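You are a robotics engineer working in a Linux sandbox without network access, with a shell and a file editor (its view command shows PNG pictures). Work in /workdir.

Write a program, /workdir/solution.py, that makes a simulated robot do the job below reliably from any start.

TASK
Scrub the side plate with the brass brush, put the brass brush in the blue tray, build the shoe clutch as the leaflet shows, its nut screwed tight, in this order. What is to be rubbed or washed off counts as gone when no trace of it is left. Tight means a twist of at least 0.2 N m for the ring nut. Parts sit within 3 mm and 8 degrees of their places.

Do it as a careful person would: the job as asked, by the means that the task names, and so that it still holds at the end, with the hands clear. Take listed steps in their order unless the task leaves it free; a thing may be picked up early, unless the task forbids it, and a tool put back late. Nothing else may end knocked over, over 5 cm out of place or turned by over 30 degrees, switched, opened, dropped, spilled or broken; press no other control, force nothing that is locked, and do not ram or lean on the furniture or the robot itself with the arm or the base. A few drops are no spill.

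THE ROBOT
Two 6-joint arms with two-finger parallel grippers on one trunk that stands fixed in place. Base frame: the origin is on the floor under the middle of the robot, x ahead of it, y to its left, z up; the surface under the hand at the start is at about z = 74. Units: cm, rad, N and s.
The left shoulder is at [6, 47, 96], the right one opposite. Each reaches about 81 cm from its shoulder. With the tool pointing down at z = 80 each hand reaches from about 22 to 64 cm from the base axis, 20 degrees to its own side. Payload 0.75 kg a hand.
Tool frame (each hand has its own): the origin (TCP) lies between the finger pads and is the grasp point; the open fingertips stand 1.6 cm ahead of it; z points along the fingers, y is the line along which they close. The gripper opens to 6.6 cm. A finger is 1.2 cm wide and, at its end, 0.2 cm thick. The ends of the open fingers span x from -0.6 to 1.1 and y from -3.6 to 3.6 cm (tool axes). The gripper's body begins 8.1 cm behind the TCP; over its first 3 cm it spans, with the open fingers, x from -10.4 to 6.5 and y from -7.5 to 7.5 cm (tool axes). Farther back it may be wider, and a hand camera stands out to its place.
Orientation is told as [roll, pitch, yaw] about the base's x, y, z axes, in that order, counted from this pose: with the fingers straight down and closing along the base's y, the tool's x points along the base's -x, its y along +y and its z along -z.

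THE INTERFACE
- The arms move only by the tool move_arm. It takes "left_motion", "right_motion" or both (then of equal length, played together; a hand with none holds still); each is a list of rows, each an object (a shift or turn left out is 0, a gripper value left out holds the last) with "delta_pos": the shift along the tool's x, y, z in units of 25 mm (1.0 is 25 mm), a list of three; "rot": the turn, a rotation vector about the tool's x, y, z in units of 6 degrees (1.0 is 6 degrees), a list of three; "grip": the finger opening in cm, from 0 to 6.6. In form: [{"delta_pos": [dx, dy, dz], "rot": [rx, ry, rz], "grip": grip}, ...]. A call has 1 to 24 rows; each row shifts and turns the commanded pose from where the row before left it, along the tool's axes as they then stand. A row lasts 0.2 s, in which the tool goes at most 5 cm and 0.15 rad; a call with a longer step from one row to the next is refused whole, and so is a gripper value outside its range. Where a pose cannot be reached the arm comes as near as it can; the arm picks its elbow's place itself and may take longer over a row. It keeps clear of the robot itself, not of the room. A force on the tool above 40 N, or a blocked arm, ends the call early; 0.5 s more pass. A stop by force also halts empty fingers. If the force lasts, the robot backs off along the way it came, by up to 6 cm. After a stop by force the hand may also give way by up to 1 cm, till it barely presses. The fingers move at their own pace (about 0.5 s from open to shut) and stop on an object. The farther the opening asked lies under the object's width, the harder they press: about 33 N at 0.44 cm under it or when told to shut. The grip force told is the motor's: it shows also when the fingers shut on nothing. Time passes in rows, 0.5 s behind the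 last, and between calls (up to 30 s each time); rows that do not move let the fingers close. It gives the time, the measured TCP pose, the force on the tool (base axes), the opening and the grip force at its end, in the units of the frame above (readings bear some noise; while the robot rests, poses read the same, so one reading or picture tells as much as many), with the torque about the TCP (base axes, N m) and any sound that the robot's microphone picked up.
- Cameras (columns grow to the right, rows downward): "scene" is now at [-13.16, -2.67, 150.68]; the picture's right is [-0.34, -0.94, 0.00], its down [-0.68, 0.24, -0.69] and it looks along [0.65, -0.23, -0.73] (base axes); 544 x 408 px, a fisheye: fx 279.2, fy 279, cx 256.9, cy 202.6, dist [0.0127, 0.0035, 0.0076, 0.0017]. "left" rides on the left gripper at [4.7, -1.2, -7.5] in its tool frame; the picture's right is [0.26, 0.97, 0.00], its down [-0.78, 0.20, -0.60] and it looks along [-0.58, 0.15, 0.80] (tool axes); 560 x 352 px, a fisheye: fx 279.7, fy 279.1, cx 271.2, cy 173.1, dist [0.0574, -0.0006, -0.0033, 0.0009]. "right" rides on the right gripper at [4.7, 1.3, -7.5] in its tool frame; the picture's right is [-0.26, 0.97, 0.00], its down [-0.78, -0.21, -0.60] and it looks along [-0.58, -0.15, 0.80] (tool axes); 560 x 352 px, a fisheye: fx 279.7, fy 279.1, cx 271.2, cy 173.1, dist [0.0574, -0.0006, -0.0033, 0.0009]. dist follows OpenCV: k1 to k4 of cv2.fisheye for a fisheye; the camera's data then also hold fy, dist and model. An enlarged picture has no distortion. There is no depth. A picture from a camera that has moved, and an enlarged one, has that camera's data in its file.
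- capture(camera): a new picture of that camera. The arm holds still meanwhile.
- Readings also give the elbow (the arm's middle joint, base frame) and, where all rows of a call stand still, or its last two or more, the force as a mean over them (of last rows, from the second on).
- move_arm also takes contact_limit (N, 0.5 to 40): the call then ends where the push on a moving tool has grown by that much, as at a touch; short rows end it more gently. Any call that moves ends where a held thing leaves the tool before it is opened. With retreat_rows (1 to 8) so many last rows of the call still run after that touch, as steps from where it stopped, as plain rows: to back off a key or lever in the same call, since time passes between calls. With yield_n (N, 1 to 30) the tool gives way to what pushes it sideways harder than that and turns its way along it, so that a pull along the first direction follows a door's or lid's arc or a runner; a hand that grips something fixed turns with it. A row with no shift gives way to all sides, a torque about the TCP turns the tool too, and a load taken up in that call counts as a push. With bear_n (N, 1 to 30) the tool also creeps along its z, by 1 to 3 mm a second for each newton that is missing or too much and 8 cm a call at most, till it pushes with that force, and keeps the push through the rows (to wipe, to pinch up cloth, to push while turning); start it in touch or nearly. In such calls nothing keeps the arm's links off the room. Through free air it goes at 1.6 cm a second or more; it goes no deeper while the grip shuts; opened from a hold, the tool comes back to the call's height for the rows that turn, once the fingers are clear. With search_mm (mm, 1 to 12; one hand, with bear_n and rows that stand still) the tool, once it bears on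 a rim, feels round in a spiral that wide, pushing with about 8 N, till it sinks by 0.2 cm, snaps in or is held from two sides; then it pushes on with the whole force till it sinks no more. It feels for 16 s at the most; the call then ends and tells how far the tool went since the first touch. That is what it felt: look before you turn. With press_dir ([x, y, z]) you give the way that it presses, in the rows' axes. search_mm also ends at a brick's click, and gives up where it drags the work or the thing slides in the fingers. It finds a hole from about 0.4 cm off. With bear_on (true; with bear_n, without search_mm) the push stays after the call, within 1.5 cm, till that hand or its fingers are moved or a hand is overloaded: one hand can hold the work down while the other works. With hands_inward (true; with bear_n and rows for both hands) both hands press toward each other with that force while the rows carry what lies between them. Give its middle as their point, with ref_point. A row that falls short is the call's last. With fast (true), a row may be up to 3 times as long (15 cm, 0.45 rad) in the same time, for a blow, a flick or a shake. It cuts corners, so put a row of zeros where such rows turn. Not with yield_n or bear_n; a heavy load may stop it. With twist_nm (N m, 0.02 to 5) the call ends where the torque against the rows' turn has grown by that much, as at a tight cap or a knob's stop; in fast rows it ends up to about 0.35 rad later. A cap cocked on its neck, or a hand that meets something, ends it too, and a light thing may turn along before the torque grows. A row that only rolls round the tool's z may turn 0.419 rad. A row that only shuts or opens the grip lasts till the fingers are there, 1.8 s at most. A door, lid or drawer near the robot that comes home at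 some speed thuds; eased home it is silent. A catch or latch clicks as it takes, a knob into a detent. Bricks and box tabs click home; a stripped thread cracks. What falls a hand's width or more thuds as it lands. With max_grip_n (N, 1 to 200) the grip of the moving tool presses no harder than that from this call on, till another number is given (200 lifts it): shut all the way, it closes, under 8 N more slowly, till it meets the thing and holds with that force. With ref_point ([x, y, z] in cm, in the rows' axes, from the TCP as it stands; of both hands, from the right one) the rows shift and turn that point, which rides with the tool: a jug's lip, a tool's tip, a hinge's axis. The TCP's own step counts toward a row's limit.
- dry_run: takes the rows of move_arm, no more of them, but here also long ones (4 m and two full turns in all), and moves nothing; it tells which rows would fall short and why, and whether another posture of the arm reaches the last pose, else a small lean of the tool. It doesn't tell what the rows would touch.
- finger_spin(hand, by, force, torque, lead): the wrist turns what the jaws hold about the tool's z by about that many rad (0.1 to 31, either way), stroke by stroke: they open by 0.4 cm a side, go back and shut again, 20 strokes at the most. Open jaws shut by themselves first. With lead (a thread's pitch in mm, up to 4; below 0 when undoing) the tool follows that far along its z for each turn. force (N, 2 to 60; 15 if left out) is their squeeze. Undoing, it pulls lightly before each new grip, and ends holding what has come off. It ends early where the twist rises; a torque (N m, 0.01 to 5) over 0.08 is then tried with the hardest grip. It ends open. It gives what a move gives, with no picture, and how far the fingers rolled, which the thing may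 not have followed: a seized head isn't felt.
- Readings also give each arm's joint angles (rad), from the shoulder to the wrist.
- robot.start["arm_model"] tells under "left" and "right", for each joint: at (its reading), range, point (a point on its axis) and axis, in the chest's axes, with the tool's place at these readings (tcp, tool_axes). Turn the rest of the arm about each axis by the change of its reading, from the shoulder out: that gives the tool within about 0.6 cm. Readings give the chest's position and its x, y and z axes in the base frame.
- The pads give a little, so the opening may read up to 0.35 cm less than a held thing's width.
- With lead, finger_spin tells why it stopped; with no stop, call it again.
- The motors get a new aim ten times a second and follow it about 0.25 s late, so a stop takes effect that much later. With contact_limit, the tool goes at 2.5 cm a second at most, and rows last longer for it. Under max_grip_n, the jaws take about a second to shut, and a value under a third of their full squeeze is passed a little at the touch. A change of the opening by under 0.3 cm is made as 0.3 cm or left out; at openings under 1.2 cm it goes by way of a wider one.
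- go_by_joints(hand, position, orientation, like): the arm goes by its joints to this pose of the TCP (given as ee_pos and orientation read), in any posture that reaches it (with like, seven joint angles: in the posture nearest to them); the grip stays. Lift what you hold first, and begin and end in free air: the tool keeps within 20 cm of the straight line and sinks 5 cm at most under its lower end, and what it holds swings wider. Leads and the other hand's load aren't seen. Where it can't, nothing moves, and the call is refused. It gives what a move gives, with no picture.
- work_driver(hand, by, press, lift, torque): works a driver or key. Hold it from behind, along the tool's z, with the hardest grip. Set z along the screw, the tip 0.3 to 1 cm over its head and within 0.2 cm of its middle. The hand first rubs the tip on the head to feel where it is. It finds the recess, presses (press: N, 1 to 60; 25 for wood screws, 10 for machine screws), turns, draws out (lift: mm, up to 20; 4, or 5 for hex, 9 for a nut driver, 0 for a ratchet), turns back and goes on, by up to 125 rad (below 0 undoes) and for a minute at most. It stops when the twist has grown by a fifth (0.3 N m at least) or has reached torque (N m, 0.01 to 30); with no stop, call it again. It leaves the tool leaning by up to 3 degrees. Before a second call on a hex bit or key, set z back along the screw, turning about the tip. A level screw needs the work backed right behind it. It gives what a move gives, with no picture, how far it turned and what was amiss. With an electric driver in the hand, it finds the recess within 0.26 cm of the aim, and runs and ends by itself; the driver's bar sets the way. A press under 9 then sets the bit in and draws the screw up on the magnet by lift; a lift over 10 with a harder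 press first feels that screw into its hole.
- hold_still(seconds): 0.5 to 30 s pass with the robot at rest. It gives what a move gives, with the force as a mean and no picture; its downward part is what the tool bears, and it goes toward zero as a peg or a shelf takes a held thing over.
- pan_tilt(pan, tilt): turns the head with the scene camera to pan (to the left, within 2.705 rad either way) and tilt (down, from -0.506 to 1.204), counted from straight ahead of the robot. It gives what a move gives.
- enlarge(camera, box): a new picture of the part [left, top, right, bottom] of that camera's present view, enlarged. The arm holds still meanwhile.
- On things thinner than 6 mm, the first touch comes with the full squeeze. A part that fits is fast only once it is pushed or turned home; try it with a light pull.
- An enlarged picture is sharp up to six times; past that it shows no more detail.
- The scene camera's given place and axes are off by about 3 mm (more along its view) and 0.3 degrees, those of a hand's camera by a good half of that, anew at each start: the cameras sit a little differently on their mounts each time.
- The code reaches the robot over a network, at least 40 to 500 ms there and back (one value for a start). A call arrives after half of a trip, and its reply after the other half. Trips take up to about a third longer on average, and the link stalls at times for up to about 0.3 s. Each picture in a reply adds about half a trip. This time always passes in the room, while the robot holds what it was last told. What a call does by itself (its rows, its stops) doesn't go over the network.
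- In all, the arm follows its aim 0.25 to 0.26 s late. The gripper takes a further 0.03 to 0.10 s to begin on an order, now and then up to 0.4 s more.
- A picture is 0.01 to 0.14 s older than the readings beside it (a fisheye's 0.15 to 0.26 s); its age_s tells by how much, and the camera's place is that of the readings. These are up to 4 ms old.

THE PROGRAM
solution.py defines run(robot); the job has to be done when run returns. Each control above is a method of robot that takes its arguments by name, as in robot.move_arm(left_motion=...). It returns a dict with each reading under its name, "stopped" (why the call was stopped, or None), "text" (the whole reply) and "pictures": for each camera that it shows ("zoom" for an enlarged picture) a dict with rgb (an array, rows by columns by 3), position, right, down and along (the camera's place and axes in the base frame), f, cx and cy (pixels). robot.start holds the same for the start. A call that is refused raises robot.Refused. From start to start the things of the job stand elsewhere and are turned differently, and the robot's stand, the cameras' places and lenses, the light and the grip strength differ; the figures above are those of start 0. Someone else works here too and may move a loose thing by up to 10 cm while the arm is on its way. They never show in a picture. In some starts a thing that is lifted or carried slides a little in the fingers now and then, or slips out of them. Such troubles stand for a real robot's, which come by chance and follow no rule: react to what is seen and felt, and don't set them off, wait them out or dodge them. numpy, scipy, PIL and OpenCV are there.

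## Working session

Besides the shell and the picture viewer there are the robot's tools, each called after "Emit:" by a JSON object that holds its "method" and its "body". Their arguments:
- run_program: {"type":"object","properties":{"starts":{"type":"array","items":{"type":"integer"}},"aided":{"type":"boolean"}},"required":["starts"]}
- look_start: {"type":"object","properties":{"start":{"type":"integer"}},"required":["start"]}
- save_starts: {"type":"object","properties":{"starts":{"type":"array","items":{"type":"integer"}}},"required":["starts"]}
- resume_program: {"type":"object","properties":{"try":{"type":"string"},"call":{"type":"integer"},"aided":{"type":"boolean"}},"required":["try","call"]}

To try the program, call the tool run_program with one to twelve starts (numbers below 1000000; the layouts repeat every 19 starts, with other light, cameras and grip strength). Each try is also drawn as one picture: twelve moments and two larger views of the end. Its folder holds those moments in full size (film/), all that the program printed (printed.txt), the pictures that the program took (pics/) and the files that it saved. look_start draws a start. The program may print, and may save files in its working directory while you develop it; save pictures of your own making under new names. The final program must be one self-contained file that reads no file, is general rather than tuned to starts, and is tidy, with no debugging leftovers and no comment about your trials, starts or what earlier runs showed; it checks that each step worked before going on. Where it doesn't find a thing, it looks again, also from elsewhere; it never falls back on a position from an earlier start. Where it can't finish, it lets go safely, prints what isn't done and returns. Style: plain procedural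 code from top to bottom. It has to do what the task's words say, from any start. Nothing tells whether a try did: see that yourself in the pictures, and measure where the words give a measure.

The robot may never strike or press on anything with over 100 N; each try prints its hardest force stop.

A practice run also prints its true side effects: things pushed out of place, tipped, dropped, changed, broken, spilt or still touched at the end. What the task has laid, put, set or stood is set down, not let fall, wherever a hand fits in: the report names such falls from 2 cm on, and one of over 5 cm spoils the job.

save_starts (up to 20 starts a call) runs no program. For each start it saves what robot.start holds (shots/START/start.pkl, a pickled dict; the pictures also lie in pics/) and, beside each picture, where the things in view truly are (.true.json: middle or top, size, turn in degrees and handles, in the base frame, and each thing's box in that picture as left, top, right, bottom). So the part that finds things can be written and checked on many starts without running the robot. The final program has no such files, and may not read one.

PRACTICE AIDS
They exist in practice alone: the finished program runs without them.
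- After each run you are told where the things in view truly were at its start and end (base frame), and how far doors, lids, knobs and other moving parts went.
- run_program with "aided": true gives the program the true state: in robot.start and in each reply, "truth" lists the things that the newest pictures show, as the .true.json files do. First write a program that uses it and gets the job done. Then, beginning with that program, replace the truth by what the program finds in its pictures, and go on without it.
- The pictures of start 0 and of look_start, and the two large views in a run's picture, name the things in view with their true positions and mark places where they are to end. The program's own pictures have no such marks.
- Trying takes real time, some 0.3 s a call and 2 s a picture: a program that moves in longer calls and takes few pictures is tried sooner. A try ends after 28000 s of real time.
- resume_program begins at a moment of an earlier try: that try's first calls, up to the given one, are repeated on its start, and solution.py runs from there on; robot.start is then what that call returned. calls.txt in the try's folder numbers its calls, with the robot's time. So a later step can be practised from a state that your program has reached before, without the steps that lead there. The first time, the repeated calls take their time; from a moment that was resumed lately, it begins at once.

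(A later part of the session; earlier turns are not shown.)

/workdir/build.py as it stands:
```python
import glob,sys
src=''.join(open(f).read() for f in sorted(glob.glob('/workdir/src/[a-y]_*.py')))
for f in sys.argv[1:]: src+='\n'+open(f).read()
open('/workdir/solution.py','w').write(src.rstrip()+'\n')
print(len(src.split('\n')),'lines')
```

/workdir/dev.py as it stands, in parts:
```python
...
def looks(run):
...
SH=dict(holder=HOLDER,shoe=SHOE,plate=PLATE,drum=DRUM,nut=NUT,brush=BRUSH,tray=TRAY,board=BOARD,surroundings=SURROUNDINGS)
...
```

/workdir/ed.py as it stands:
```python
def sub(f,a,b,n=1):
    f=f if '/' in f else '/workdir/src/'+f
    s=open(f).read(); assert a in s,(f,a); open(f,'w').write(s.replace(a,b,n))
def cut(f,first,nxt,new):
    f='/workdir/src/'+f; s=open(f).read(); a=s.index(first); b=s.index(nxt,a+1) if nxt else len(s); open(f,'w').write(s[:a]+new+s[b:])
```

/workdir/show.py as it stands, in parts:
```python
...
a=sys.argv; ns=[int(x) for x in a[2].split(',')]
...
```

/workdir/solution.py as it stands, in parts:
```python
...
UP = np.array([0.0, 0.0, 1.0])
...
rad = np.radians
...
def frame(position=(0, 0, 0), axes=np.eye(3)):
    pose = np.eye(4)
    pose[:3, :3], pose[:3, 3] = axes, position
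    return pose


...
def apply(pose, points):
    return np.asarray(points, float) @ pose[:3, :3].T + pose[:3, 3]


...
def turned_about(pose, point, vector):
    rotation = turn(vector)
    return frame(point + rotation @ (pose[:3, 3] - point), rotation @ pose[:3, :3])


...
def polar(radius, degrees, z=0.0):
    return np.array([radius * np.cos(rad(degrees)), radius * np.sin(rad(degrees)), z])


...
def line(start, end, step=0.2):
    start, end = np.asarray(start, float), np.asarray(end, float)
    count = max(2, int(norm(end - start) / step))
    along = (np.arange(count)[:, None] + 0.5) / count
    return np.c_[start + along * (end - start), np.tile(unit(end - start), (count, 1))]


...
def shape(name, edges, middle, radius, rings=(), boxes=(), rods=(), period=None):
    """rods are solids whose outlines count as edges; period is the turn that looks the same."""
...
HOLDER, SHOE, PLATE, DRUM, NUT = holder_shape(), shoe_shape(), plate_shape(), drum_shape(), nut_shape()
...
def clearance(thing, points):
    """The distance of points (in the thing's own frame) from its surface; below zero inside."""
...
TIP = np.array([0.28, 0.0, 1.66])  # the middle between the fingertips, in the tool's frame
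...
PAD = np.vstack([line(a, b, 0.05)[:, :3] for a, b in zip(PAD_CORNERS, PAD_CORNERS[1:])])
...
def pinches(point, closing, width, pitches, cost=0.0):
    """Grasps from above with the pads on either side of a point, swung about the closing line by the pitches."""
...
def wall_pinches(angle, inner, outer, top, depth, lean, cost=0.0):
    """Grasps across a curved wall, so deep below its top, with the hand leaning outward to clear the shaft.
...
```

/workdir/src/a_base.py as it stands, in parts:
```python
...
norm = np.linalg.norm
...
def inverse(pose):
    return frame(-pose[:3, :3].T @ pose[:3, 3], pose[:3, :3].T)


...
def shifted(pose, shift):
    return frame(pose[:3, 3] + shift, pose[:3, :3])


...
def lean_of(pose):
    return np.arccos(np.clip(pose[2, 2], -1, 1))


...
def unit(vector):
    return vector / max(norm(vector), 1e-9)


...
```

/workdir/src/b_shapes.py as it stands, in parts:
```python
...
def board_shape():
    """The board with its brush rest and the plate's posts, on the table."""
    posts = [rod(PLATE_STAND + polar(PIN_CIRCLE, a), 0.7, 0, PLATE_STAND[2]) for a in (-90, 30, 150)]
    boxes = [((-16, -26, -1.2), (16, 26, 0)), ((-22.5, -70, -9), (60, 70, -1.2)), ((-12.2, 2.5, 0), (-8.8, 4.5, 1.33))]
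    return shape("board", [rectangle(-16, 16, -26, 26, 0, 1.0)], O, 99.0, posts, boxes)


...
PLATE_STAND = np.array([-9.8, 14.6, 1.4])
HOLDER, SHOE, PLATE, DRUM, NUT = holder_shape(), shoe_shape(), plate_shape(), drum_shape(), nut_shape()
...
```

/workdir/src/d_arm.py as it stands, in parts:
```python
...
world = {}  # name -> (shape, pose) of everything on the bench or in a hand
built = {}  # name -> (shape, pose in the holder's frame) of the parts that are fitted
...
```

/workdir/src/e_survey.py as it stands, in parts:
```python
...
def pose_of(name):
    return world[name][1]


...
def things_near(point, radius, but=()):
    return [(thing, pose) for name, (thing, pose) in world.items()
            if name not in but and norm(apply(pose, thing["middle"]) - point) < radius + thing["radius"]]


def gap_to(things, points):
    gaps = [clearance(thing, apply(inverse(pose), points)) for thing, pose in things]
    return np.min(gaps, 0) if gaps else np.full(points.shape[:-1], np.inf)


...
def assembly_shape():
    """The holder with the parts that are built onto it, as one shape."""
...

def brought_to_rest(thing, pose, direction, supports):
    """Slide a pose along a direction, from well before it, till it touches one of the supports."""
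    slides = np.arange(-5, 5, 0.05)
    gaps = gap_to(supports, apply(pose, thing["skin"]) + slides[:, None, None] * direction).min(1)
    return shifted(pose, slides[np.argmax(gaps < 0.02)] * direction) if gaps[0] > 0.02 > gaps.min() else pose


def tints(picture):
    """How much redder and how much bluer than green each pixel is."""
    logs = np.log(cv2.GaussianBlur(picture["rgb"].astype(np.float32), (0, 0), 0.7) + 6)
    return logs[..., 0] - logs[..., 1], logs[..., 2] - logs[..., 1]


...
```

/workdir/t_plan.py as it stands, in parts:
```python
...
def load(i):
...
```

```bash
cd /workdir; python3 build.py >/dev/null; cat > t.py <<'E'
from solution import *
import solution as S
np.set_printoptions(precision=2,suppress=True,linewidth=200)
def dense(op):
    pts=[]
    for back in np.arange(0,6.7,0.1):
        xs=np.linspace(-0.205-0.36*back,0.757+0.21*back,14)
        pts+=[(x,op/2+min(0.29+0.42*back,2.8),TIP[2]-back) for x in xs]
    return np.vstack([pts,np.array(pts)*[1,-1,1]])
shaft=shape("s",[line(O,UP)],O,1,rods=HOLDER["rods"][:2])
for pitch in (12,20,27,33,40,47,54):
  for depth in (0.3,0.45,0.6,0.8):
    S.SWINGS=[pitch]
    def g(depth,lean): 
        return [x for x in wall_pinches(0,1.87,4.8,0.2,depth,lean) if x[0][2,0]<0.1][0]
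    def chord(depth):
        pose=[x for x in pinches(O,polar(1,0),0,[pitch]) if x[0][2,0]<0.1][0][0]
        pad=apply(pose,PAD); pad[:,2]-=pad[:,2].min()
        fine=np.vstack([a+(b-a)*np.linspace(0,1,20)[:,None] for a,b in zip(pad,pad[1:])])
        return np.sqrt(1.87**2-np.ptp(fine[fine[:,2]<depth][:,1])**2/4)
    V=np.degrees(np.arctan((chord(depth-0.05)-chord(depth+0.05))/0.1))
    pose,w,_=g(depth,0); row=[]
    for tilt in (0,4,8,12,16):
        P=turned_about(frame(5.2*UP),np.array([3.5,0,5.2]),rad([0,tilt,0]))
        row.append(clearance(shaft,apply(P@pose,dense(w))).min())
    print(pitch,depth,f"V {V:.0f} w {w}",np.array(row))
E
python3 t.py; grep -c "slipped out" runs/010_*/log.txt; grep -h "FAILED STEP" runs/010_*/log.txt | sed 's/^\[[^]]*\]//' | sort | uniq -c | sort -rn
```

```text
12 0.3 V 5 w 3.0 [-0.5  -0.38 -0.1   0.19  0.44]
12 0.45 V 5 w 3.0 [-0.5  -0.43 -0.15  0.13  0.38]
12 0.6 V 6 w 3.0 [-0.47 -0.48 -0.21  0.07  0.32]
12 0.8 V 6 w 3.1 [-0.54 -0.54 -0.33 -0.04  0.2 ]
20 0.3 V 19 w 3.0 [-0.49 -0.32 -0.04  0.25  0.48]
20 0.45 V 6 w 3.0 [-0.52 -0.38 -0.1   0.19  0.42]
20 0.6 V 6 w 3.0 [-0.51 -0.44 -0.16  0.13  0.36]
20 0.8 V 7 w 3.1 [-0.51 -0.53 -0.28  0.02  0.23]
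27 0.3 V 18 w 3.0 [-0.53 -0.25  0.02  0.3   0.51]
27 0.45 V 12 w 3.0 [-0.53 -0.31 -0.05  0.24  0.45]
27 0.6 V 9 w 3.1 [-0.55 -0.43 -0.14  0.14  0.34]
27 0.8 V 10 w 3.1 [-0.49 -0.49 -0.21  0.05  0.25]
33 0.3 V 15 w 3.0 [-0.46 -0.22  0.08  0.33  0.54]
33 0.45 V 22 w 3.0 [-0.42 -0.25  0.02  0.28  0.48]
33 0.6 V 11 w 3.1 [-0.47 -0.32 -0.09  0.18  0.37]
33 0.8 V 13 w 3.1 [-0.51 -0.43 -0.18  0.08  0.27]
40 0.3 V 15 w 3.0 [-0.21 -0.02  0.17  0.37  0.59]
40 0.45 V 21 w 3.0 [-0.26 -0.07  0.12  0.31  0.52]
40 0.6 V 21 w 3.1 [-0.35 -0.18 -0.    0.19  0.4 ]
40 0.8 V 19 w 3.1 [-0.44 -0.28 -0.1   0.09  0.29]
47 0.3 V 16 w 3.0 [-0.15  0.02  0.22  0.41  0.63]
47 0.45 V 23 w 3.0 [-0.22 -0.05  0.14  0.34  0.55]
47 0.6 V 31 w 3.1 [-0.33 -0.15  0.03  0.22  0.42]
47 0.8 V 27 w 3.2 [-0.48 -0.32 -0.14  0.04  0.23]
54 0.3 V 20 w 3.0 [-0.05  0.1   0.27  0.46  0.59]
54 0.45 V 30 w 3.0 [-0.15  0.    0.18  0.37  0.48]
54 0.6 V 39 w 3.1 [-0.29 -0.14  0.02  0.21  0.32]
54 0.8 V 42 w 3.3 [-0.54 -0.4  -0.23 -0.06  0.04]
runs/010_start1/log.txt:11
runs/010_start11/log.txt:9
runs/010_start13/log.txt:9
runs/010_start14/log.txt:3
runs/010_start16/log.txt:15
runs/010_start17/log.txt:20
runs/010_start2/log.txt:0
runs/010_start3/log.txt:28
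runs/010_start4/log.txt:0
runs/010_start6/log.txt:35
runs/010_start7/log.txt:0
runs/010_start8/log.txt:15
     33  FAILED STEP fit_next_part Failed('the fingers do not get around the plate')
     31  FAILED STEP fit_next_part Failed('the plate has slipped out of the left hand')
     22  FAILED STEP fit_next_part Failed('the plate is nowhere to be seen')
     11  FAILED STEP fit_next_part Failed('the plate is not clear to see in the left hand')
     11  FAILED STEP fit_next_part Failed('the plate has slipped out of the right hand')
     11  FAILED STEP fit_next_part Failed('no hand can take the drum where it is to go')
     10  FAILED STEP fit_next_part Failed('the drum is nowhere to be seen')
      9  FAILED STEP scrub_plate Failed('the brush is not where it was seen')
      5  FAILED STEP fit_next_part Failed('no hand can take the plate where it is to go')
      4  FAILED STEP scrub_plate Failed('the fingers shut to 0.0 cm on the brush')
      4  FAILED STEP scrub_plate Failed('the fingers do not get around the brush')
      3  FAILED STEP fit_next_part Failed('the shoe 2 is not where it was seen')
      2  FAILED STEP fit_next_part Failed('the right arm did not get through: out of reach')
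      2  FAILED STEP fit_next_part Failed('the plate lies so in the hand that its place is out of reach')
      2  FAILED STEP fit_next_part Failed('the plate is not where it was seen')
      2  FAILED STEP fit_next_part Failed('the plate is not clear to see in the right hand')
      2  FAILED STEP fit_next_part Failed('the drum is not clear to see')
      1  FAILED STEP stow_brush Failed('the tray is not where it was seen')
      1  FAILED STEP stow_brush Failed('the brush lies so in the hand that its place is out of reach')
      1  FAILED STEP scrub_plate Failed('the left arm did not get through: stopped in row 4 (left hand): the force on the tool passed its limit at 40 N (the readings are from after the stop); the commanded pose is now the measured one')
      1  FAILED STEP fit_next_part Failed('the shoe 3 lies so in the hand that its place is out of reach')
      1  FAILED STEP fit_next_part Failed('the shoe 3 is not where it was seen')
      1  FAILED STEP fit_next_part Failed('the shoe 3 has slipped out of the right hand')
      1  FAILED STEP fit_next_part Failed('the shoe 3 has slipped out of the left hand')
      1  FAILED STEP fit_next_part Failed('the shoe 2 has slipped out of the right hand')
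      1  FAILED STEP fit_next_part Failed('the right arm did not get through: stopped in row 5 (right hand): the force on the tool passed its limit at 40 N (the readings are from after the stop); the commanded pose is now the measured one')
      1  FAILED STEP fit_next_part Failed('the right arm did not get through: stopped in row 4 (right hand): the force on the tool passed its limit at 40 N (the readings are from after the stop); the commanded pose is now the measured one')
      1  FAILED STEP fit_next_part Failed('the left arm did not get through: out of reach')
      1  FAILED STEP fit_next_part Failed('the holder is not where it was seen')
      1  FAILED STEP fit_next_part Failed('the fingers do not get around the shoe 3')
```

```bash
cd /workdir; grep -n "do not get around the plate" runs/010_*/log.txt | grep -v STEP | cut -d: -f1,2 | tr '\n' ' '; echo; f=runs/010_start8/log.txt; n=$(grep -n "take FAILED the fingers do not get around the plate" $f | head -1 | cut -d: -f1); sed -n "$((n-24)),$((n+1))p" $f | cut -c1-220
```

```text
runs/010_start1/log.txt:627 runs/010_start1/log.txt:628 runs/010_start1/log.txt:660 runs/010_start1/log.txt:661 runs/010_start1/log.txt:744 runs/010_start1/log.txt:745 runs/010_start1/log.txt:774 runs/010_start1/log.txt:775 runs/010_start1/log.txt:804 runs/010_start1/log.txt:805 runs/010_start1/log.txt:834 runs/010_start1/log.txt:835 runs/010_start1/log.txt:864 runs/010_start1/log.txt:865 runs/010_start1/log.txt:894 runs/010_start1/log.txt:895 runs/010_start1/log.txt:924 runs/010_start1/log.txt:925 runs/010_start1/log.txt:971 runs/010_start1/log.txt:972 runs/010_start14/log.txt:499 runs/010_start14/log.txt:500 runs/010_start16/log.txt:670 runs/010_start16/log.txt:671 runs/010_start16/log.txt:700 runs/010_start16/log.txt:701 runs/010_start16/log.txt:774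 runs/010_start16/log.txt:775 runs/010_start16/log.txt:805 runs/010_start16/log.txt:806 runs/010_start16/log.txt:837 runs/010_start16/log.txt:838 runs/010_start16/log.txt:868 runs/010_start16/log.txt:869 runs/010_start16/log.txt:898 runs/010_start16/log.txt:899 runs/010_start16/log.txt:928 runs/010_start16/log.txt:929 runs/010_start17/log.txt:588 runs/010_start17/log.txt:589 runs/010_start17/log.txt:618 runs/010_start17/log.txt:619 runs/010_start17/log.txt:730 runs/010_start17/log.txt:731 runs/010_start3/log.txt:838 runs/010_start3/log.txt:839 runs/010_start3/log.txt:871 runs/010_start3/log.txt:872 runs/010_start3/log.txt:904 runs/010_start3/log.txt:905 runs/010_start8/log.txt:680 runs/010_start8/log.txt:681 runs/010_start8/log.txt:710 runs/010_start8/log.txt:711 runs/010_start8/log.txt:743 runs/010_start8/log.txt:744 runs/010_start8/log.txt:776 runs/010_start8/log.txt:777 runs/010_start8/log.txt:809 runs/010_start8/log.txt:810 runs/010_start8/log.txt:839 runs/010_start8/log.txt:840 runs/010_start8/log.txt:870 runs/010_start8/log.txt:871 runs/010_start8/log.txt:901 runs/010_start8/log.txt:902 
[406 558] free_hand right
[407 562]   move l 15 to [28. 44. 98.] by [-8.65 29.31 10.16] err [-0.79  0.   -0.68] dq -1 9 17* -8 14 -22 F [ 8. -2.  1.] w1.22 e2.15 tz0.01 
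[407 562] survey
[413 562]    -> survey {'board': ([47.9, 2.6, 75.2], 0), 'holder': ([53.6, 2.6, 79.2], 0), 'tray': ([53.5, 24.9, 76.1], 0), 'brush': ([54.0, 25.2, 77.1], 7), 'drum': ([56.6, -22.9, 78.1], 1), 'nut': ([39.8, 24.7, 75.8], 
[413 562] ===== fit_next_part
[413 562] fit_plate
[413 562] plan_move plate 6.0
[413 562]    -> plan_move left merit 0.91 p34>p35 to [53.58  2.65 80.45] yaw -1 goal True cpu1.0
[413 562] take left plate
[414 569]   move l 14 to [32.   11.7  81.37] by [  4.78 -32.3  -15.96] err [ 0.15 -0.21 -0.37] dq -1* 15* -13* 6 -1 1 F [-4. 11.  3.] w4.64 e1.25 tz0.03 
[415 569]     fit plate q0.80 d [ 2.03 -0.17  0.55] r [-1.7 -1.  -0.9] 3
[415 569]     hand l off [0.79 0.31 0.96] twist [-2.8  2.2  2.9] band [ 6. 23. 18.  8. 13. 10.]
[416 570]   move l 3 to [34.68 12.76 79.41] by [ 2.54  1.27 -1.03] err [-0.14  0.18 -0.32] dq 0* 5* 3* -4 -1* 7* F [  4. -14.  -7.] w4.64 e1.30 tz0.25 
[417 570]     fit plate q0.80 d [-0.06  0.06  0.  ] r [0.  0.2 0. ] 1
[417 570]     hand l off [0.79 0.31 0.96] twist [-2.8  2.2  2.9] band [ 5. 25. 17.  8. 13.  8.]
[418 572]   move l 2 to [35.36 13.8  77.59] by [ 0.81  0.85 -1.5 ] err [-0.58 -0.8   1.34] dq -24 -28* 2 5 15 20* F [-6. -4. 24.] w4.70 e1.33 tz0.37 
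[419 572]     fit plate q0.80 d [-0.    0.    0.05] r [ 0.  -0.  -0.1] 1
[419 572]     hand l off [0.79 0.31 0.92] twist [-2.8  2.2  2.9] band [ 5. 25. 17.  8. 13.  8.]
[420 574]   move l 2 to [35.36 13.81 77.59] by [ 0.58  0.81 -1.3 ] err [-0.61 -0.82  1.3 ] dq -24 -29 4 4* 11 23 F [-7.  1. 21.] w4.64 e1.33 tz0.10 
[421 574]     fit plate q0.80 d [-0.01 -0.   -0.  ] r [-0.   0.1  0.1] 1
[421 574]     hand l off [0.79 0.31 0.92] twist [-2.8  2.2  2.9] band [ 5. 25. 17.  8. 13.  8.]
[422 575]   move l 2 to [35.35 13.8  77.59] by [ 0.6   0.82 -1.3 ] err [-0.54 -0.82  1.29] dq -21 -27 -1* -0 15 29 F [-11.  11.  23.] w4.70 e1.32 tz0.07 
[423 575]     fit plate q0.81 d [ 0.02  0.01 -0.  ] r [ 0.1 -0.   0. ] 1
[423 575]     hand l off [0.79 0.31 0.92] twist [-2.8  2.2  2.9] band [ 5. 25. 17.  8. 13.  8.]
[423 575] take FAILED the fingers do not get around the plate
[423 575] fit_plate FAILED the fingers do not get around the plate
```

```bash
cd /workdir; for s in 1 3 6 8 16 17; do echo == $s; grep -E "plan_move .*merit|-> take|FAILED STEP|OK " runs/010_start$s/log.txt | sed -n '/OK stow/,$p' | cut -c1-150 | sed -n 10,34p; done | head -120
```

```text
== 1
[247 347]    -> plan_move left merit 1.14 p47>p47 to [53.54 -1.95 79.1 ] yaw 0 goal True cpu0.1
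[261 363]    -> take w 2.51 of 2.6 in hand d [ 0.2  -0.03  0.07] r [-1.3  0.  -1.6] cpu0.6
[284 388] OK fit_next_part
[290 392]    -> plan_move left merit 1.03 p41>p42 to [53.54 -1.95 80.45] yaw 120 goal True cpu1.5
[298 404] FAILED STEP fit_next_part Failed('the plate has slipped out of the left hand')
[306 410]    -> plan_move left merit 1.03 p30>p42 to [53.54 -1.94 80.45] yaw 120 goal True cpu1.5
[315 423] FAILED STEP fit_next_part Failed('the plate is not clear to see in the left hand')
[324 432]    -> plan_move left merit 1.03 p44>p42 to [53.54 -1.94 80.45] yaw -120 goal True cpu1.6
[333 446] FAILED STEP fit_next_part Failed('the plate is not clear to see in the left hand')
[343 457]    -> plan_move left merit 0.33 p40>p40 to [38.13 12.76 76.6 ] yaw -75 goal False cpu2.1
[354 473] FAILED STEP fit_next_part Failed('the plate has slipped out of the left hand')
[362 478]    -> plan_move right merit 0.66 p35>p35 to [53.56 -1.95 80.45] yaw 0 goal True cpu1.5
[372 491] FAILED STEP fit_next_part Failed('the fingers do not get around the plate')
[380 497]    -> plan_move right merit 0.69 p35>p35 to [53.56 -1.94 80.45] yaw 0 goal True cpu1.7
[390 511] FAILED STEP fit_next_part Failed('the fingers do not get around the plate')
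[398 518]    -> plan_move left merit 0.37 p0>p0 to [38.13 12.76 76.6 ] yaw -0 goal False cpu2.0
[408 532]    -> take w 2.81 of 3.0 in hand d [ 0.13 -0.03 -0.28] r [-0.2  0.  -1. ] cpu0.4
[414 542]    -> plan_move left merit 0.72 p35>p35 to [53.6  -1.85 80.45] yaw 120 goal True cpu1.5
[423 552]    -> take w 2.83 of 3.1 in hand d [-0.04  0.04 -0.09] r [-0.  -1.2 -1.9] cpu0.4
[425 559] FAILED STEP fit_next_part Failed('the plate has slipped out of the left hand')
[434 565]    -> plan_move left merit 1.03 p42>p42 to [53.64 -1.85 80.45] yaw 120 goal True cpu1.5
[444 578] FAILED STEP fit_next_part Failed('the fingers do not get around the plate')
[453 584]    -> plan_move left merit 1.03 p50>p42 to [53.69 -1.89 80.45] yaw -0 goal True cpu1.6
[463 597] FAILED STEP fit_next_part Failed('the fingers do not get around the plate')
[470 604]    -> plan_move left merit 1.00 p41>p42 to [53.69 -1.89 80.45] yaw 120 goal True cpu1.5
== 3
[202 288]    -> take w 2.56 of 2.6 in hand d [-0.03 -0.03 -0.03] r [ 2.2 -0.6 -2. ] cpu0.5
[217 304] OK fit_next_part
[224 307]    -> plan_move right merit 0.81 p24f>p5 to [ 38.38 -10.29  75.2 ] yaw 150 goal False cpu0.9
[235 321] FAILED STEP fit_next_part Failed('the fingers do not get around the shoe 3')
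[245 331]    -> plan_move right merit 0.81 p25>p5 to [ 38.38 -10.29  75.2 ] yaw 150 goal False cpu0.9
[255 343] FAILED STEP fit_next_part Failed('the shoe 3 has slipped out of the right hand')
[264 348]    -> plan_move left merit 0.92 p41>p54 to [53.51  8.51 79.1 ] yaw -120 goal True cpu0.9
[273 361]    -> take w 2.59 of 2.7 in hand d [-0.25  0.16  0.13] r [-0.7 -1.5  2.8] cpu0.5
[289 381] OK fit_next_part
[295 387]    -> plan_move left merit 1.03 p41>p42 to [53.52  8.53 80.45] yaw 120 goal True cpu1.1
[303 398] FAILED STEP fit_next_part Failed('the plate has slipped out of the left hand')
[311 404]    -> plan_move left merit 1.03 p33>p42 to [53.53  8.53 80.45] yaw 120 goal True cpu1.0
[320 415] FAILED STEP fit_next_part Failed('the plate is not clear to see in the left hand')
[329 423]    -> plan_move left merit 1.03 p35>p42 to [53.54  8.53 80.45] yaw 0 goal True cpu0.9
[337 435] FAILED STEP fit_next_part Failed('the plate has slipped out of the left hand')
[345 440]    -> plan_move left merit 1.03 p33>p42 to [53.54  8.53 80.45] yaw 0 goal True cpu0.9
[355 455] FAILED STEP fit_next_part Failed('the plate has slipped out of the left hand')
[363 460]    -> plan_move left merit 1.00 p36>p42 to [53.58  8.51 80.45] yaw 0 goal True cpu1.0
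[372 471] FAILED STEP fit_next_part Failed('the plate is not clear to see in the left hand')
[383 480]    -> plan_move left merit 1.03 p45>p42 to [53.56  8.49 80.45] yaw 120 goal True cpu1.0
[391 492] FAILED STEP fit_next_part Failed('the plate has slipped out of the left hand')
[399 498]    -> plan_move left merit 1.00 p42>p42 to [53.56  8.49 80.45] yaw 120 goal True cpu1.0
[411 513] FAILED STEP fit_next_part Failed('the plate has slipped out of the left hand')
[419 519]    -> plan_move left merit 0.77 p42>p42 to [53.56  8.49 80.45] yaw 120 goal True cpu1.0
[432 533]    -> take w 1.94 of 3.1 in hand d [-1.05 -0.61 -0.36] r [-0.5 17.5 -8.9] cpu0.7
== 6
[272 389]    -> plan_move right merit 0.13 p4>p5 to [ 39.27 -20.16  75.2 ] yaw -15 goal False cpu0.8
[281 401]    -> take w 2.48 of 2.6 in hand d [ 0.06 -0.02 -0.04] r [ 0.1 -2.4  0.2] cpu0.4
[287 409]    -> plan_move left merit 0.37 p47>p47 to [58.45 -6.86 79.1 ] yaw -1 goal True cpu0.9
[290 418] FAILED STEP fit_next_part Failed('the shoe 3 is not where it was seen')
[299 426]    -> plan_move left merit 0.34 p54>p54 to [58.45 -6.86 79.1 ] yaw -1 goal True cpu1.0
[308 439]    -> take w 2.6 of 2.7 in hand d [-0.52  0.93 -0.49] r [-2.  18.  15.7] cpu0.5
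[312 445] FAILED STEP fit_next_part Failed('the shoe 3 lies so in the hand that its place is out of reach')
[328 466]    -> plan_move left merit 0.31 p54>p54 to [58.45 -6.86 79.1 ] yaw -1 goal True cpu1.0
[337 479]    -> take w 2.55 of 2.7 in hand d [-0.05 -0.04  0.05] r [-0.5  0.7 -3.7] cpu0.4
[356 501] OK fit_next_part
[362 505]    -> plan_move right merit 0.77 p49>p48 to [58.45 -6.87 80.45] yaw -1 goal True cpu0.7
[370 518] FAILED STEP fit_next_part Failed('the plate has slipped out of the right hand')
[377 526]    -> plan_move right merit 0.71 p35>p35 to [58.45 -6.87 80.45] yaw -1 goal True cpu0.7
[386 538]    -> take w 2.77 of 3.1 in hand d [-0.22 -0.01  0.04] r [-0.2 -1.8 -2.3] cpu0.4
[415 576] FAILED STEP fit_next_part Failed('the plate is not clear to see in the right hand')
[427 594]    -> plan_move right merit 1.01 p50>p48 to [58.07 -7.2  80.45] yaw -1 goal True cpu0.9
[436 608]    -> take w 2.77 of 3.1 in hand d [ 0.46  0.1  -0.37] r [-5.5 -1.2 -2.7] cpu0.5
[437 612] FAILED STEP fit_next_part Failed('the plate has slipped out of the right hand')
[445 619]    -> plan_move right merit 0.74 p35>p48 to [58.12 -7.19 80.45] yaw -1 goal True cpu0.9
[457 636] FAILED STEP fit_next_part Failed('the plate has slipped out of the right hand')
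[465 643]    -> plan_move right merit 0.49 p29>p42 to [58.14 -7.17 80.45] yaw -1 goal True cpu0.8
[478 661] FAILED STEP fit_next_part Failed('the plate is not clear to see in the right hand')
[487 670]    -> plan_move left merit 0.33 p35>p24 to [43.02  7.73 76.6 ] yaw 105 goal False cpu1.3
[497 685]    -> take w 2.9 of 2.9 in hand d [-0.24 -0.07 -0.48] r [ 2.2 -0.4  3.7] cpu0.6
[504 699]    -> plan_move right merit 0.65 p48>p48 to [58.14 -7.17 80.45] yaw -1 goal True cpu0.8
== 8
[222 334]    -> plan_move right merit 1.13 p40>p40 to [53.55  2.64 79.1 ] yaw 119 goal True cpu0.1
[231 347]    -> take w 2.56 of 2.6 in hand d [-0.06  0.01 -0.05] r [ 2.2 -0.2 -3.5] cpu0.4
[252 371] OK fit_next_part
[258 375]    -> plan_move left merit 1.03 p42>p42 to [53.56  2.66 80.45] yaw 119 goal True cpu1.0
[266 388] FAILED STEP fit_next_part Failed('the plate has slipped out of the left hand')
[274 393]    -> plan_move left merit 0.91 p36>p35 to [53.57  2.65 80.45] yaw -121 goal True cpu1.0
[282 409] FAILED STEP fit_next_part Failed('the plate has slipped out of the left hand')
[290 416]    -> plan_move left merit 0.40 p15>p0 to [38.17 17.26 76.6 ] yaw -165 goal False cpu1.5
[300 430]    -> take w 2.88 of 3.0 in hand d [ 0.16 -0.   -0.33] r [ 1.6  1.1 -1.6] cpu0.4
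[306 441]    -> plan_move left merit 0.72 p35>p35 to [53.57  2.65 80.45] yaw 119 goal True cpu1.0
[315 452] FAILED STEP fit_next_part Failed('the plate is not clear to see in the left hand')
[324 460]    -> plan_move left merit 0.91 p22>p35 to [53.57  2.65 80.45] yaw 119 goal True cpu0.9
[332 472] FAILED STEP fit_next_part Failed('the plate has slipped out of the left hand')
[341 478]    -> plan_move left merit 0.97 p52>p42 to [53.57  2.65 80.45] yaw -1 goal True cpu0.9
[349 492] FAILED STEP fit_next_part Failed('the plate has slipped out of the left hand')
[358 498]    -> plan_move left merit 0.91 p28>p35 to [53.59  2.67 80.45] yaw 119 goal True cpu0.9
[366 512] FAILED STEP fit_next_part Failed('the plate has slipped out of the left hand')
[375 518]    -> plan_move left merit 0.91 p29>p35 to [53.58  2.65 80.45] yaw 119 goal True cpu0.9
[384 532] FAILED STEP fit_next_part Failed('the plate is not clear to see in the left hand')
[394 541]    -> plan_move left merit 0.91 p23>p35 to [53.58  2.65 80.45] yaw 119 goal True cpu0.9
[403 554]    -> take w 1.31 of 3.1 in hand d [-0.32 -0.48 -0.4 ] r [ 0.1 33.8  9.4] cpu0.5
[403 554] FAILED STEP fit_next_part Failed('the plate lies so in the hand that its place is out of reach')
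[413 562]    -> plan_move left merit 0.91 p34>p35 to [53.58  2.65 80.45] yaw -1 goal True cpu1.0
[423 575] FAILED STEP fit_next_part Failed('the fingers do not get around the plate')
[431 582]    -> plan_move left merit 0.77 p34>p35 to [53.59  2.64 80.45] yaw -1 goal True cpu1.0
== 16
[231 343]    -> plan_move right merit 0.83 p5>p5 to [ 34.77 -11.47  75.2 ] yaw 0 goal False cpu0.8
[239 355] FAILED STEP fit_next_part Failed('the shoe 2 has slipped out of the right hand')
[248 360]    -> plan_move right merit 0.84 p5>p5 to [ 34.77 -11.47  75.2 ] yaw 0 goal False cpu0.8
[250 369] FAILED STEP fit_next_part Failed('the shoe 2 is not where it was seen')
[259 377]    -> plan_move right merit 0.83 p5>p5 to [35.38 -9.57 75.2 ] yaw 15 goal False cpu0.8
[268 390]    -> take w 2.48 of 2.6 in hand d [-0.1   0.09 -0.19] r [-3.9 -0.  -3.4] cpu0.4
[274 401]    -> plan_move left merit 1.26 p40>p40 to [53.38  2.58 79.1 ] yaw -0 goal True cpu0.1
[284 416]    -> take w 2.55 of 2.6 in hand d [-0.07 -0.03 -0.11] r [ 2.6  0.  -2. ] cpu0.4
[299 435] OK fit_next_part
[305 439]    -> plan_move left merit 0.91 p35>p35 to [53.4   2.58 80.45] yaw 120 goal True cpu1.0
[315 453] FAILED STEP fit_next_part Failed('the plate has slipped out of the left hand')
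[323 459]    -> plan_move left merit 0.71 p36>p35 to [53.4   2.58 80.45] yaw 0 goal True cpu1.1
[334 473]    -> take w 2.69 of 3.1 in hand d [-0.32 -0.1  -0.22] r [ 5.2 -6.3 -7.1] cpu0.5
[335 476] FAILED STEP fit_next_part Failed('the plate has slipped out of the left hand')
[344 482]    -> plan_move left merit 0.34 p11>p0 to [38.03 17.17 76.6 ] yaw 0 goal False cpu1.6
```

```bash
cd /workdir; cat dev.py; cat show.py; cat > t.py <<'E'
from dev import *
import pickle,glob
np.set_printoptions(precision=2,suppress=True,linewidth=200)
for s in (1,3,6,8,13,14,16,17):
    f=open(f'runs/010_start{s}/looks.pkl','rb'); last=None; print('==',s)
    while True:
        try: r=pickle.load(f)
        except EOFError: break
        if 'state' in r and r['camera']!='scene' and not any(a['holds'] for a in r['state']['arms'].values()):
            t=[x for x in r['truth'] if 'plate' in x['name'] and 'centre' in x]
            w=r['state']['world']
            if t and 'plate' in w and len(r['state']['built'])==3:
                c=np.array(t[0]['centre'])
                if last is None or norm(c-last)>0.5:
                    last=c; P=w['plate'][1]; B=w['board'][1]
                    print(r['n'],'true rel stand',apply(inverse(B),c)-[-9.8,14.6,0],'tilt',t[0].get('tilt'),'est err',apply(P,PLATE['middle'])-c,'lean %.0f'%np.degrees(lean_of(P)))
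E
python3 t.py
```

```text
import glob,pickle,sys,time
for f in sorted(glob.glob('/workdir/src/[a-y]_*.py')): exec(compile(open(f).read(),f,'exec'))
def overlay(pic,items,k=1.5,others=()):
    im=cv2.resize(np.ascontiguousarray(pic['rgb']),None,fx=k,fy=k,interpolation=cv2.INTER_CUBIC)
    for j,(thing,pose) in enumerate(items):
        E=visible_edges(pic,thing,pose,[x for i,x in enumerate(items) if i!=j]+list(others))
        for u in project(pic,apply(pose,E[:,:3])): cv2.circle(im,(int((u[0]+.5)*k*8-4),int((u[1]+.5)*k*8-4)),8,[(0,255,0),(255,255,0),(0,255,255),(255,0,255)][j%4],-1,cv2.LINE_AA,3)
    return im
def sheet(ims,out='/workdir/v/a.png',cols=3,size=560):
    ims=[cv2.resize(im,(size,int(size*im.shape[0]/im.shape[1])),interpolation=cv2.INTER_AREA) for im in ims]
    h=max(i.shape[0] for i in ims); W=np.zeros((h*((len(ims)+cols-1)//cols),size*cols,3),np.uint8)
    for j,im in enumerate(ims): W[j//cols*h:j//cols*h+im.shape[0],j%cols*size:j%cols*size+size]=im
    cv2.imwrite(out,W[...,::-1])
def label(im,text):
    im=np.ascontiguousarray(im).copy(); cv2.putText(im,text,(5,24),0,im.shape[1]/900,(255,255,0),2); return im
def rpose(r,h): return frame(r[h+'_ee_pos'],Rotation.from_euler('xyz',r[h+'_orientation']).as_matrix()@TOOL_DOWN)
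np.set_printoptions(precision=2,suppress=True,linewidth=160)
def looks(run):
    L={}; f=open(f'/workdir/runs/{run}/looks.pkl','rb')
    while True:
        try: r=pickle.load(f)
        except EOFError: break
        if 'pic' in r:
            r['pic']['rgb']=cv2.imdecode(r['pic']['jpg'],1); r['fits']=[]; L[r['n']]=r
        elif r['fit'] in L: L[r['fit']]['fits'].append((r['name'],camera_pose(L[r['fit']]['pic'])@r['pose'],r['q']))
    return L
SH=dict(holder=HOLDER,shoe=SHOE,plate=PLATE,drum=DRUM,nut=NUT,brush=BRUSH,tray=TRAY,board=BOARD,surroundings=SURROUNDINGS)
def show(run,ns,cols=3,size=560,fits=True):
    L=looks(run); ims=[]
    for n in ns:
        r=L[n]; best={}
        for nm,p,q in r['fits']:
            if q>=best.get(nm,(0,0))[1]: best[nm]=(p,q)
        ims.append(label(overlay(r['pic'],[(SH[nm],p) for nm,(p,q) in best.items()] if fits else []),f"{n} "+" ".join(f"{nm} {q:.2f}" for nm,(p,q) in best.items())))
    sheet(ims,cols=cols,size=size)
from dev import *
a=sys.argv; ns=[int(x) for x in a[2].split(',')]
show(a[1],ns,int(a[3]) if len(a)>3 else 3,int(a[4]) if len(a)>4 else 500,len(a)<=5)
== 1
284 true rel stand [-0.13 -0.06  1.5 ] tilt 0 est err [ 0.08 -0.01  0.05] lean 1
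308 true rel stand [-4.32 -2.07  1.1 ] tilt 14 est err [ 0.08  0.03 -0.03] lean 15
326 true rel stand [-6.33  1.73  0.6 ] tilt 21 est err [-0.04  0.07  0.08] lean 22
345 true rel stand [-2.83  1.34  0.1 ] tilt 0 est err [ 0.02 -0.01  0.06] lean 1
386 true rel stand [-2.33  2.14  0.1 ] tilt 0 est err [ 0.5  -1.73  0.91] lean 2
388 true rel stand [-2.23  2.74  0.1 ] tilt 0 est err [ 0.3  -1.55  0.91] lean 2
416 true rel stand [-0.33  0.14  1.7 ] tilt 0 est err [ 0.33 -0.14 -0.2 ] lean 0
436 true rel stand [  6.1  -11.64   1.  ] tilt 11 est err [-0.94 -0.02  1.33] lean 9
== 3
289 true rel stand [-0.02 -0.75  1.5 ] tilt 0 est err [0.06 0.51 0.06] lean 1
313 true rel stand [-2.93 -2.04  1.4 ] tilt 16 est err [-0.04  0.5   0.08] lean 17
331 true rel stand [ 1.97 -2.76  1.5 ] tilt 17 est err [ 0.12  0.5  -0.  ] lean 17
347 true rel stand [ 4.25 -4.78  1.  ] tilt 10 est err [ 0.11  0.56 -0.04] lean 10
365 true rel stand [ 4.95 -5.78  0.8 ] tilt 9 est err [-0.12  0.45  0.4 ] lean 9
385 true rel stand [ 5.64 -7.88  1.  ] tilt 169 est err [0.07 0.56 0.05] lean 11
401 true rel stand [ 5.23 -8.38  1.  ] tilt 170 est err [-0.76  0.3   1.12] lean 9
421 true rel stand [ 4.54 -7.78  0.9 ] tilt 171 est err [-0.64  0.26  0.98] lean 9
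444 true rel stand [ 6.94 -7.99  1.1 ] tilt 168 est err [0.08 0.5  0.06] lean 12
466 true rel stand [ 9.04 -8.1   1.2 ] tilt 166 est err [0.18 0.55 0.05] lean 13
501 true rel stand [-0.12 -0.45  1.7 ] tilt 180 est err [ 0.12  0.45 -0.2 ] lean 0
521 true rel stand [-2.62  0.56  0.1 ] tilt 180 est err [-0.8   0.09  1.37] lean 1
== 6
356 true rel stand [-0.02 -0.13  1.5 ] tilt 0 est err [-0.02  0.12  0.02] lean 1
379 true rel stand [ 1.68 -1.53  1.7 ] tilt 0 est err [-0.    0.1  -0.06] lean 0
429 true rel stand [ 4.09 -5.23  1.  ] tilt 10 est err [-0.    0.14 -0.05] lean 10
447 true rel stand [ 9.39 -7.93  1.3 ] tilt 166 est err [-0.77  0.03  0.89] lean 14
467 true rel stand [11.29 -6.43  1.2 ] tilt 167 est err [ 0.06  0.05 -0.03] lean 13
489 true rel stand [ 7.79 -6.33  1.1 ] tilt 168 est err [0.08 0.08 0.  ] lean 12
507 true rel stand [ 0.08 -0.13  1.7 ] tilt 180 est err [-0.08  0.13 -0.2 ] lean 0
525 true rel stand [1.88 0.97 1.6 ] tilt 178 est err [ 0.03  0.11 -0.03] lean 1
543 true rel stand [0.38 3.27 1.3 ] tilt 165 est err [0.08 0.09 0.04] lean 15
561 true rel stand [  9.09 -24.13   1.1 ] tilt 168 est err [-0.08  0.11 -0.04] lean 12
577 true rel stand [ 10.09 -25.43   0.9 ] tilt 170 est err [-0.09  0.08  0.01] lean 10
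613 true rel stand [ 10.99 -23.93   1.1 ] tilt 168 est err [-0.07  0.05 -0.01] lean 12
631 true rel stand [-0.32 -0.23  1.7 ] tilt 180 est err [ 0.32  0.23 -0.2 ] lean 0
647 true rel stand [-3.12  0.97  0.1 ] tilt 180 est err [-0.93 -0.05  1.37] lean 1
== 8
252 true rel stand [-0.07  0.33  1.5 ] tilt 0 est err [ 0.07 -0.29  0.04] lean 1
276 true rel stand [-2.47 -0.87  1.5 ] tilt 18 est err [ 0.05 -0.23  0.14] lean 19
292 true rel stand [-6.76 -2.49  0.  ] tilt 13 est err [-0.04 -0.23  0.08] lean 15
308 true rel stand [-0.67 -0.27  1.7 ] tilt 0 est err [ 0.67  0.26 -0.2 ] lean 0
326 true rel stand [ 1.15 -4.46  1.2 ] tilt 14 est err [ 0.07 -0.31  0.04] lean 13
343 true rel stand [ 0.35 -4.96  1.2 ] tilt 14 est err [ 0.05 -0.26  0.08] lean 13
360 true rel stand [ 2.75 -5.86  1.  ] tilt 11 est err [-0.47 -0.44  0.78] lean 11
377 true rel stand [ 3.65 -5.95  0.9 ] tilt 10 est err [-0.33 -0.35  0.61] lean 10
396 true rel stand [ 1.15 -5.16  1.2 ] tilt 14 est err [-0.76 -0.44  1.21] lean 14
415 true rel stand [-0.46 -3.47  0.1 ] tilt 0 est err [-0.84 -0.52  1.35] lean 1
== 13
299 true rel stand [ 0.03 -0.78  1.5 ] tilt 0 est err [-0.07  0.92  0.05] lean 1
323 true rel stand [-1.98 -1.57  1.7 ] tilt 0 est err [-0.02  0.97 -0.15] lean 2
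== 14
271 true rel stand [-0.28 -0.19  1.5 ] tilt 0 est err [0.3  0.12 0.05] lean 1
295 true rel stand [-3.18 -1.29  1.4 ] tilt 16 est err [-0.52 -0.06  1.12] lean 15
== 16
299 true rel stand [0.07 0.43 1.5 ] tilt 0 est err [-0.03 -0.4   0.02] lean 0
325 true rel stand [-1.53 -0.17  1.7 ] tilt 0 est err [ 0.04 -0.35 -0.17] lean 1
346 true rel stand [  5.35 -15.88   1.  ] tilt 10 est err [-0.01 -0.4   0.02] lean 11
367 true rel stand [0.37 0.93 1.7 ] tilt 0 est err [-0.37 -0.93 -0.2 ] lean 0
384 true rel stand [ 0.97 -0.67  1.7 ] tilt 0 est err [ 0.06 -0.36 -0.16] lean 1
400 true rel stand [-0.53 -2.57  0.8 ] tilt 9 est err [-0.58 -0.53  0.84] lean 9
462 true rel stand [-0.73 -2.97  0.1 ] tilt 0 est err [-0.98 -0.61  1.4 ] lean 2
== 17
254 true rel stand [-0.3  -0.23  1.5 ] tilt 0 est err [0.26 0.1  0.04] lean 1
283 true rel stand [  5.29 -15.43   1.  ] tilt 11 est err [0.34 0.11 0.07] lean 12
299 true rel stand [-0.6  -0.23  1.7 ] tilt 0 est err [ 0.6   0.23 -0.2 ] lean 0
319 true rel stand [ 1.2  -3.23  1.4 ] tilt 16 est err [ 0.39  0.11 -0.02] lean 15
339 true rel stand [ 2.6  -5.63  1.  ] tilt 10 est err [-0.2   0.06  0.65] lean 11
359 true rel stand [ 3.2  -7.13  0.9 ] tilt 10 est err [-0.07  0.11  0.56] lean 10
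418 true rel stand [ 6.29 -8.73  1.1 ] tilt 168 est err [0.3  0.14 0.08] lean 13
435 true rel stand [  6.19 -11.23   1.1 ] tilt 168 est err [-0.76  0.13  1.33] lean 10
448 true rel stand [  6.39 -10.53   1.1 ] tilt 168 est err [ 1.61 -0.74  1.31] lean 14
452 true rel stand [ 6.79 -9.93  1.2 ] tilt 167 est err [ 1.48 -0.31  1.21] lean 15
```

```bash
cd /workdir; cat > t.py <<'E'
from ed import *
cut('e_survey.py','def brought_to_rest','def tints','''def brought_to_rest(thing, pose, direction, supports):
    """Slide a pose along a direction to where it touches the supports, if possible on all sides of its middle."""
    slides, skin = np.arange(-5, 5, 0.05), apply(pose, thing["skin"])
    gaps, gaps_below = (gap_to(supports, skin + slides[:, None, None] * direction - down * UP) for down in (0, 0.1))
    spread = (skin - apply(pose, thing["middle"])) @ np.array([polar(1, a) for a in range(0, 360, 30)]).T
    borne = (gaps < 0.35) & (gaps_below < gaps - 0.05)
    topples = np.where(borne[..., None], spread, -9).max(1).min(1) < -0.5
    return shifted(pose, slides[np.argmin(np.abs(gaps.min(1)) + 0.45 * topples + 0.03 * np.abs(slides))] * direction)


''')
sub('b_shapes.py','0.7, 0, PLATE_STAND[2])','0.7, -1, PLATE_STAND[2])')
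E
python3 t.py; cat > t.py <<'E'
from dev import *
import pickle,glob
np.set_printoptions(precision=2,suppress=True,linewidth=200)
for s in (1,3,6,8,13,14,16,17):
    f=open(f'runs/010_start{s}/looks.pkl','rb'); last=None; print('==',s); eye=None
    while True:
        try: r=pickle.load(f)
        except EOFError: break
        if 'state' in r and r['camera']=='scene': eye=r['pic']['position']
        if 'state' in r and r['camera']!='scene' and not any(a['holds'] for a in r['state']['arms'].values()):
            t=[x for x in r['truth'] if 'plate' in x['name'] and 'centre' in x]
            w=r['state']['world']
            if t and 'plate' in w and len(r['state']['built'])==3:
                c=np.array(t[0]['centre'])
                if last is None or norm(c-last)>0.5:
                    last=c; P=w['plate'][1]; B=w['board'][1]
                    world.clear(); built.clear(); world.update({n:(SH[k],p) for n,(k,p) in w.items()}); built.update({n:(SH[k],p) for n,(k,p) in r['state']['built'].items()}); world['holder']=(assembly_shape(),pose_of('holder'))
                    near=things_near(P[:3,3],8,but=['plate','surroundings','board'])
                    sup=[(dict(a,rings=[g for g in a['rings'] if g[3]>1]),p) for a,p in near]+[world['board']]
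                    t0=time.time(); Q=brought_to_rest(PLATE,P,unit(P[:3,3]-eye),sup)
                    print(r['n'],'tilt',t[0].get('tilt'),'old',(apply(P,PLATE['middle'])-c)[2].round(2),'new',(apply(Q,PLATE['middle'])-c)[2].round(2),'%.2f'%(time.time()-t0),end=' | ')
    print()
E
python3 t.py
```

```text
== 1
284 tilt 0 old 0.05 new 0.05 0.10 | 308 tilt 14 old -0.03 new -0.08 0.02 | 326 tilt 21 old 0.08 new 0.08 0.02 | 345 tilt 0 old 0.06 new 0.06 0.02 | 386 tilt 0 old 0.91 new 1.45 0.04 | 388 tilt 0 old 0.91 new 1.53 0.05 | 416 tilt 0 old -0.2 new -0.2 0.08 | 436 tilt 11 old 1.33 new 0.03 0.05 | 
== 3
289 tilt 0 old 0.06 new 0.02 0.08 | 313 tilt 16 old 0.08 new 0.0 0.02 | 331 tilt 17 old -0.0 new -0.0 0.08 | 347 tilt 10 old -0.04 new -0.04 0.11 | 365 tilt 9 old 0.4 new 0.32 0.11 | 385 tilt 169 old 0.05 new 0.02 0.07 | 401 tilt 170 old 1.12 new -0.05 0.07 | 421 tilt 171 old 0.98 new 0.04 0.07 | 444 tilt 168 old 0.06 new 0.02 0.11 | 466 tilt 166 old 0.05 new 0.01 0.11 | 501 tilt 180 old -0.2 new -0.2 0.08 | 521 tilt 180 old 1.37 new -0.09 0.02 | 
== 6
356 tilt 0 old 0.02 new 0.02 0.04 | 379 tilt 0 old -0.06 new -0.18 0.08 | 429 tilt 10 old -0.05 new -0.05 0.11 | 447 tilt 166 old 0.89 new -0.01 0.10 | 467 tilt 167 old -0.03 new -0.03 0.11 | 489 tilt 168 old 0.0 new -0.03 0.11 | 507 tilt 180 old -0.2 new -0.2 0.04 | 525 tilt 178 old -0.03 new -0.1 0.08 | 543 tilt 165 old 0.04 new 0.04 0.08 | 561 tilt 168 old -0.04 new -0.04 0.05 | 577 tilt 170 old 0.01 new 0.01 0.05 | 613 tilt 168 old -0.01 new -0.01 0.05 | 631 tilt 180 old -0.2 new -0.2 0.02 | 647 tilt 180 old 1.37 new 0.11 0.02 | 
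== 8
252 tilt 0 old 0.04 new 0.04 0.04 | 276 tilt 18 old 0.14 new 0.06 0.03 | 292 tilt 13 old 0.08 new 0.12 0.02 | 308 tilt 0 old -0.2 new -0.2 0.05 | 326 tilt 14 old 0.04 new 0.0 0.04 | 343 tilt 14 old 0.08 new -0.0 0.02 | 360 tilt 11 old 0.78 new -0.19 0.05 | 377 tilt 10 old 0.61 new 0.26 0.07 | 396 tilt 14 old 1.21 new 0.08 0.02 | 415 tilt 0 old 1.35 new 0.08 0.02 | 
== 13
299 tilt 0 old 0.05 new 0.05 0.08 | 323 tilt 0 old -0.15 new -0.15 0.02 | 
== 14
271 tilt 0 old 0.05 new 0.05 0.05 | 295 tilt 16 old 1.12 new -0.04 0.02 | 
== 16
299 tilt 0 old 0.02 new 0.02 0.08 | 325 tilt 0 old -0.17 new -0.17 0.05 | 346 tilt 10 old 0.02 new 0.02 0.05 | 367 tilt 0 old -0.2 new -0.2 0.08 | 384 tilt 0 old -0.16 new -0.16 0.08 | 400 tilt 9 old 0.84 new 0.02 0.02 | 462 tilt 0 old 1.4 new 0.13 0.02 | 
== 17
254 tilt 0 old 0.04 new 0.04 0.05 | 283 tilt 11 old 0.07 new 0.07 0.05 | 299 tilt 0 old -0.2 new -0.2 0.05 | 319 tilt 16 old -0.02 new -0.02 0.05 | 339 tilt 10 old 0.65 new -0.01 0.04 | 359 tilt 10 old 0.56 new 0.14 0.07 | 418 tilt 168 old 0.08 new 0.08 0.07 | 435 tilt 168 old 1.33 new -0.03 0.04 | 448 tilt 168 old 1.31 new 0.41 0.05 | 452 tilt 167 old 1.21 new 0.5 0.05 | 
```

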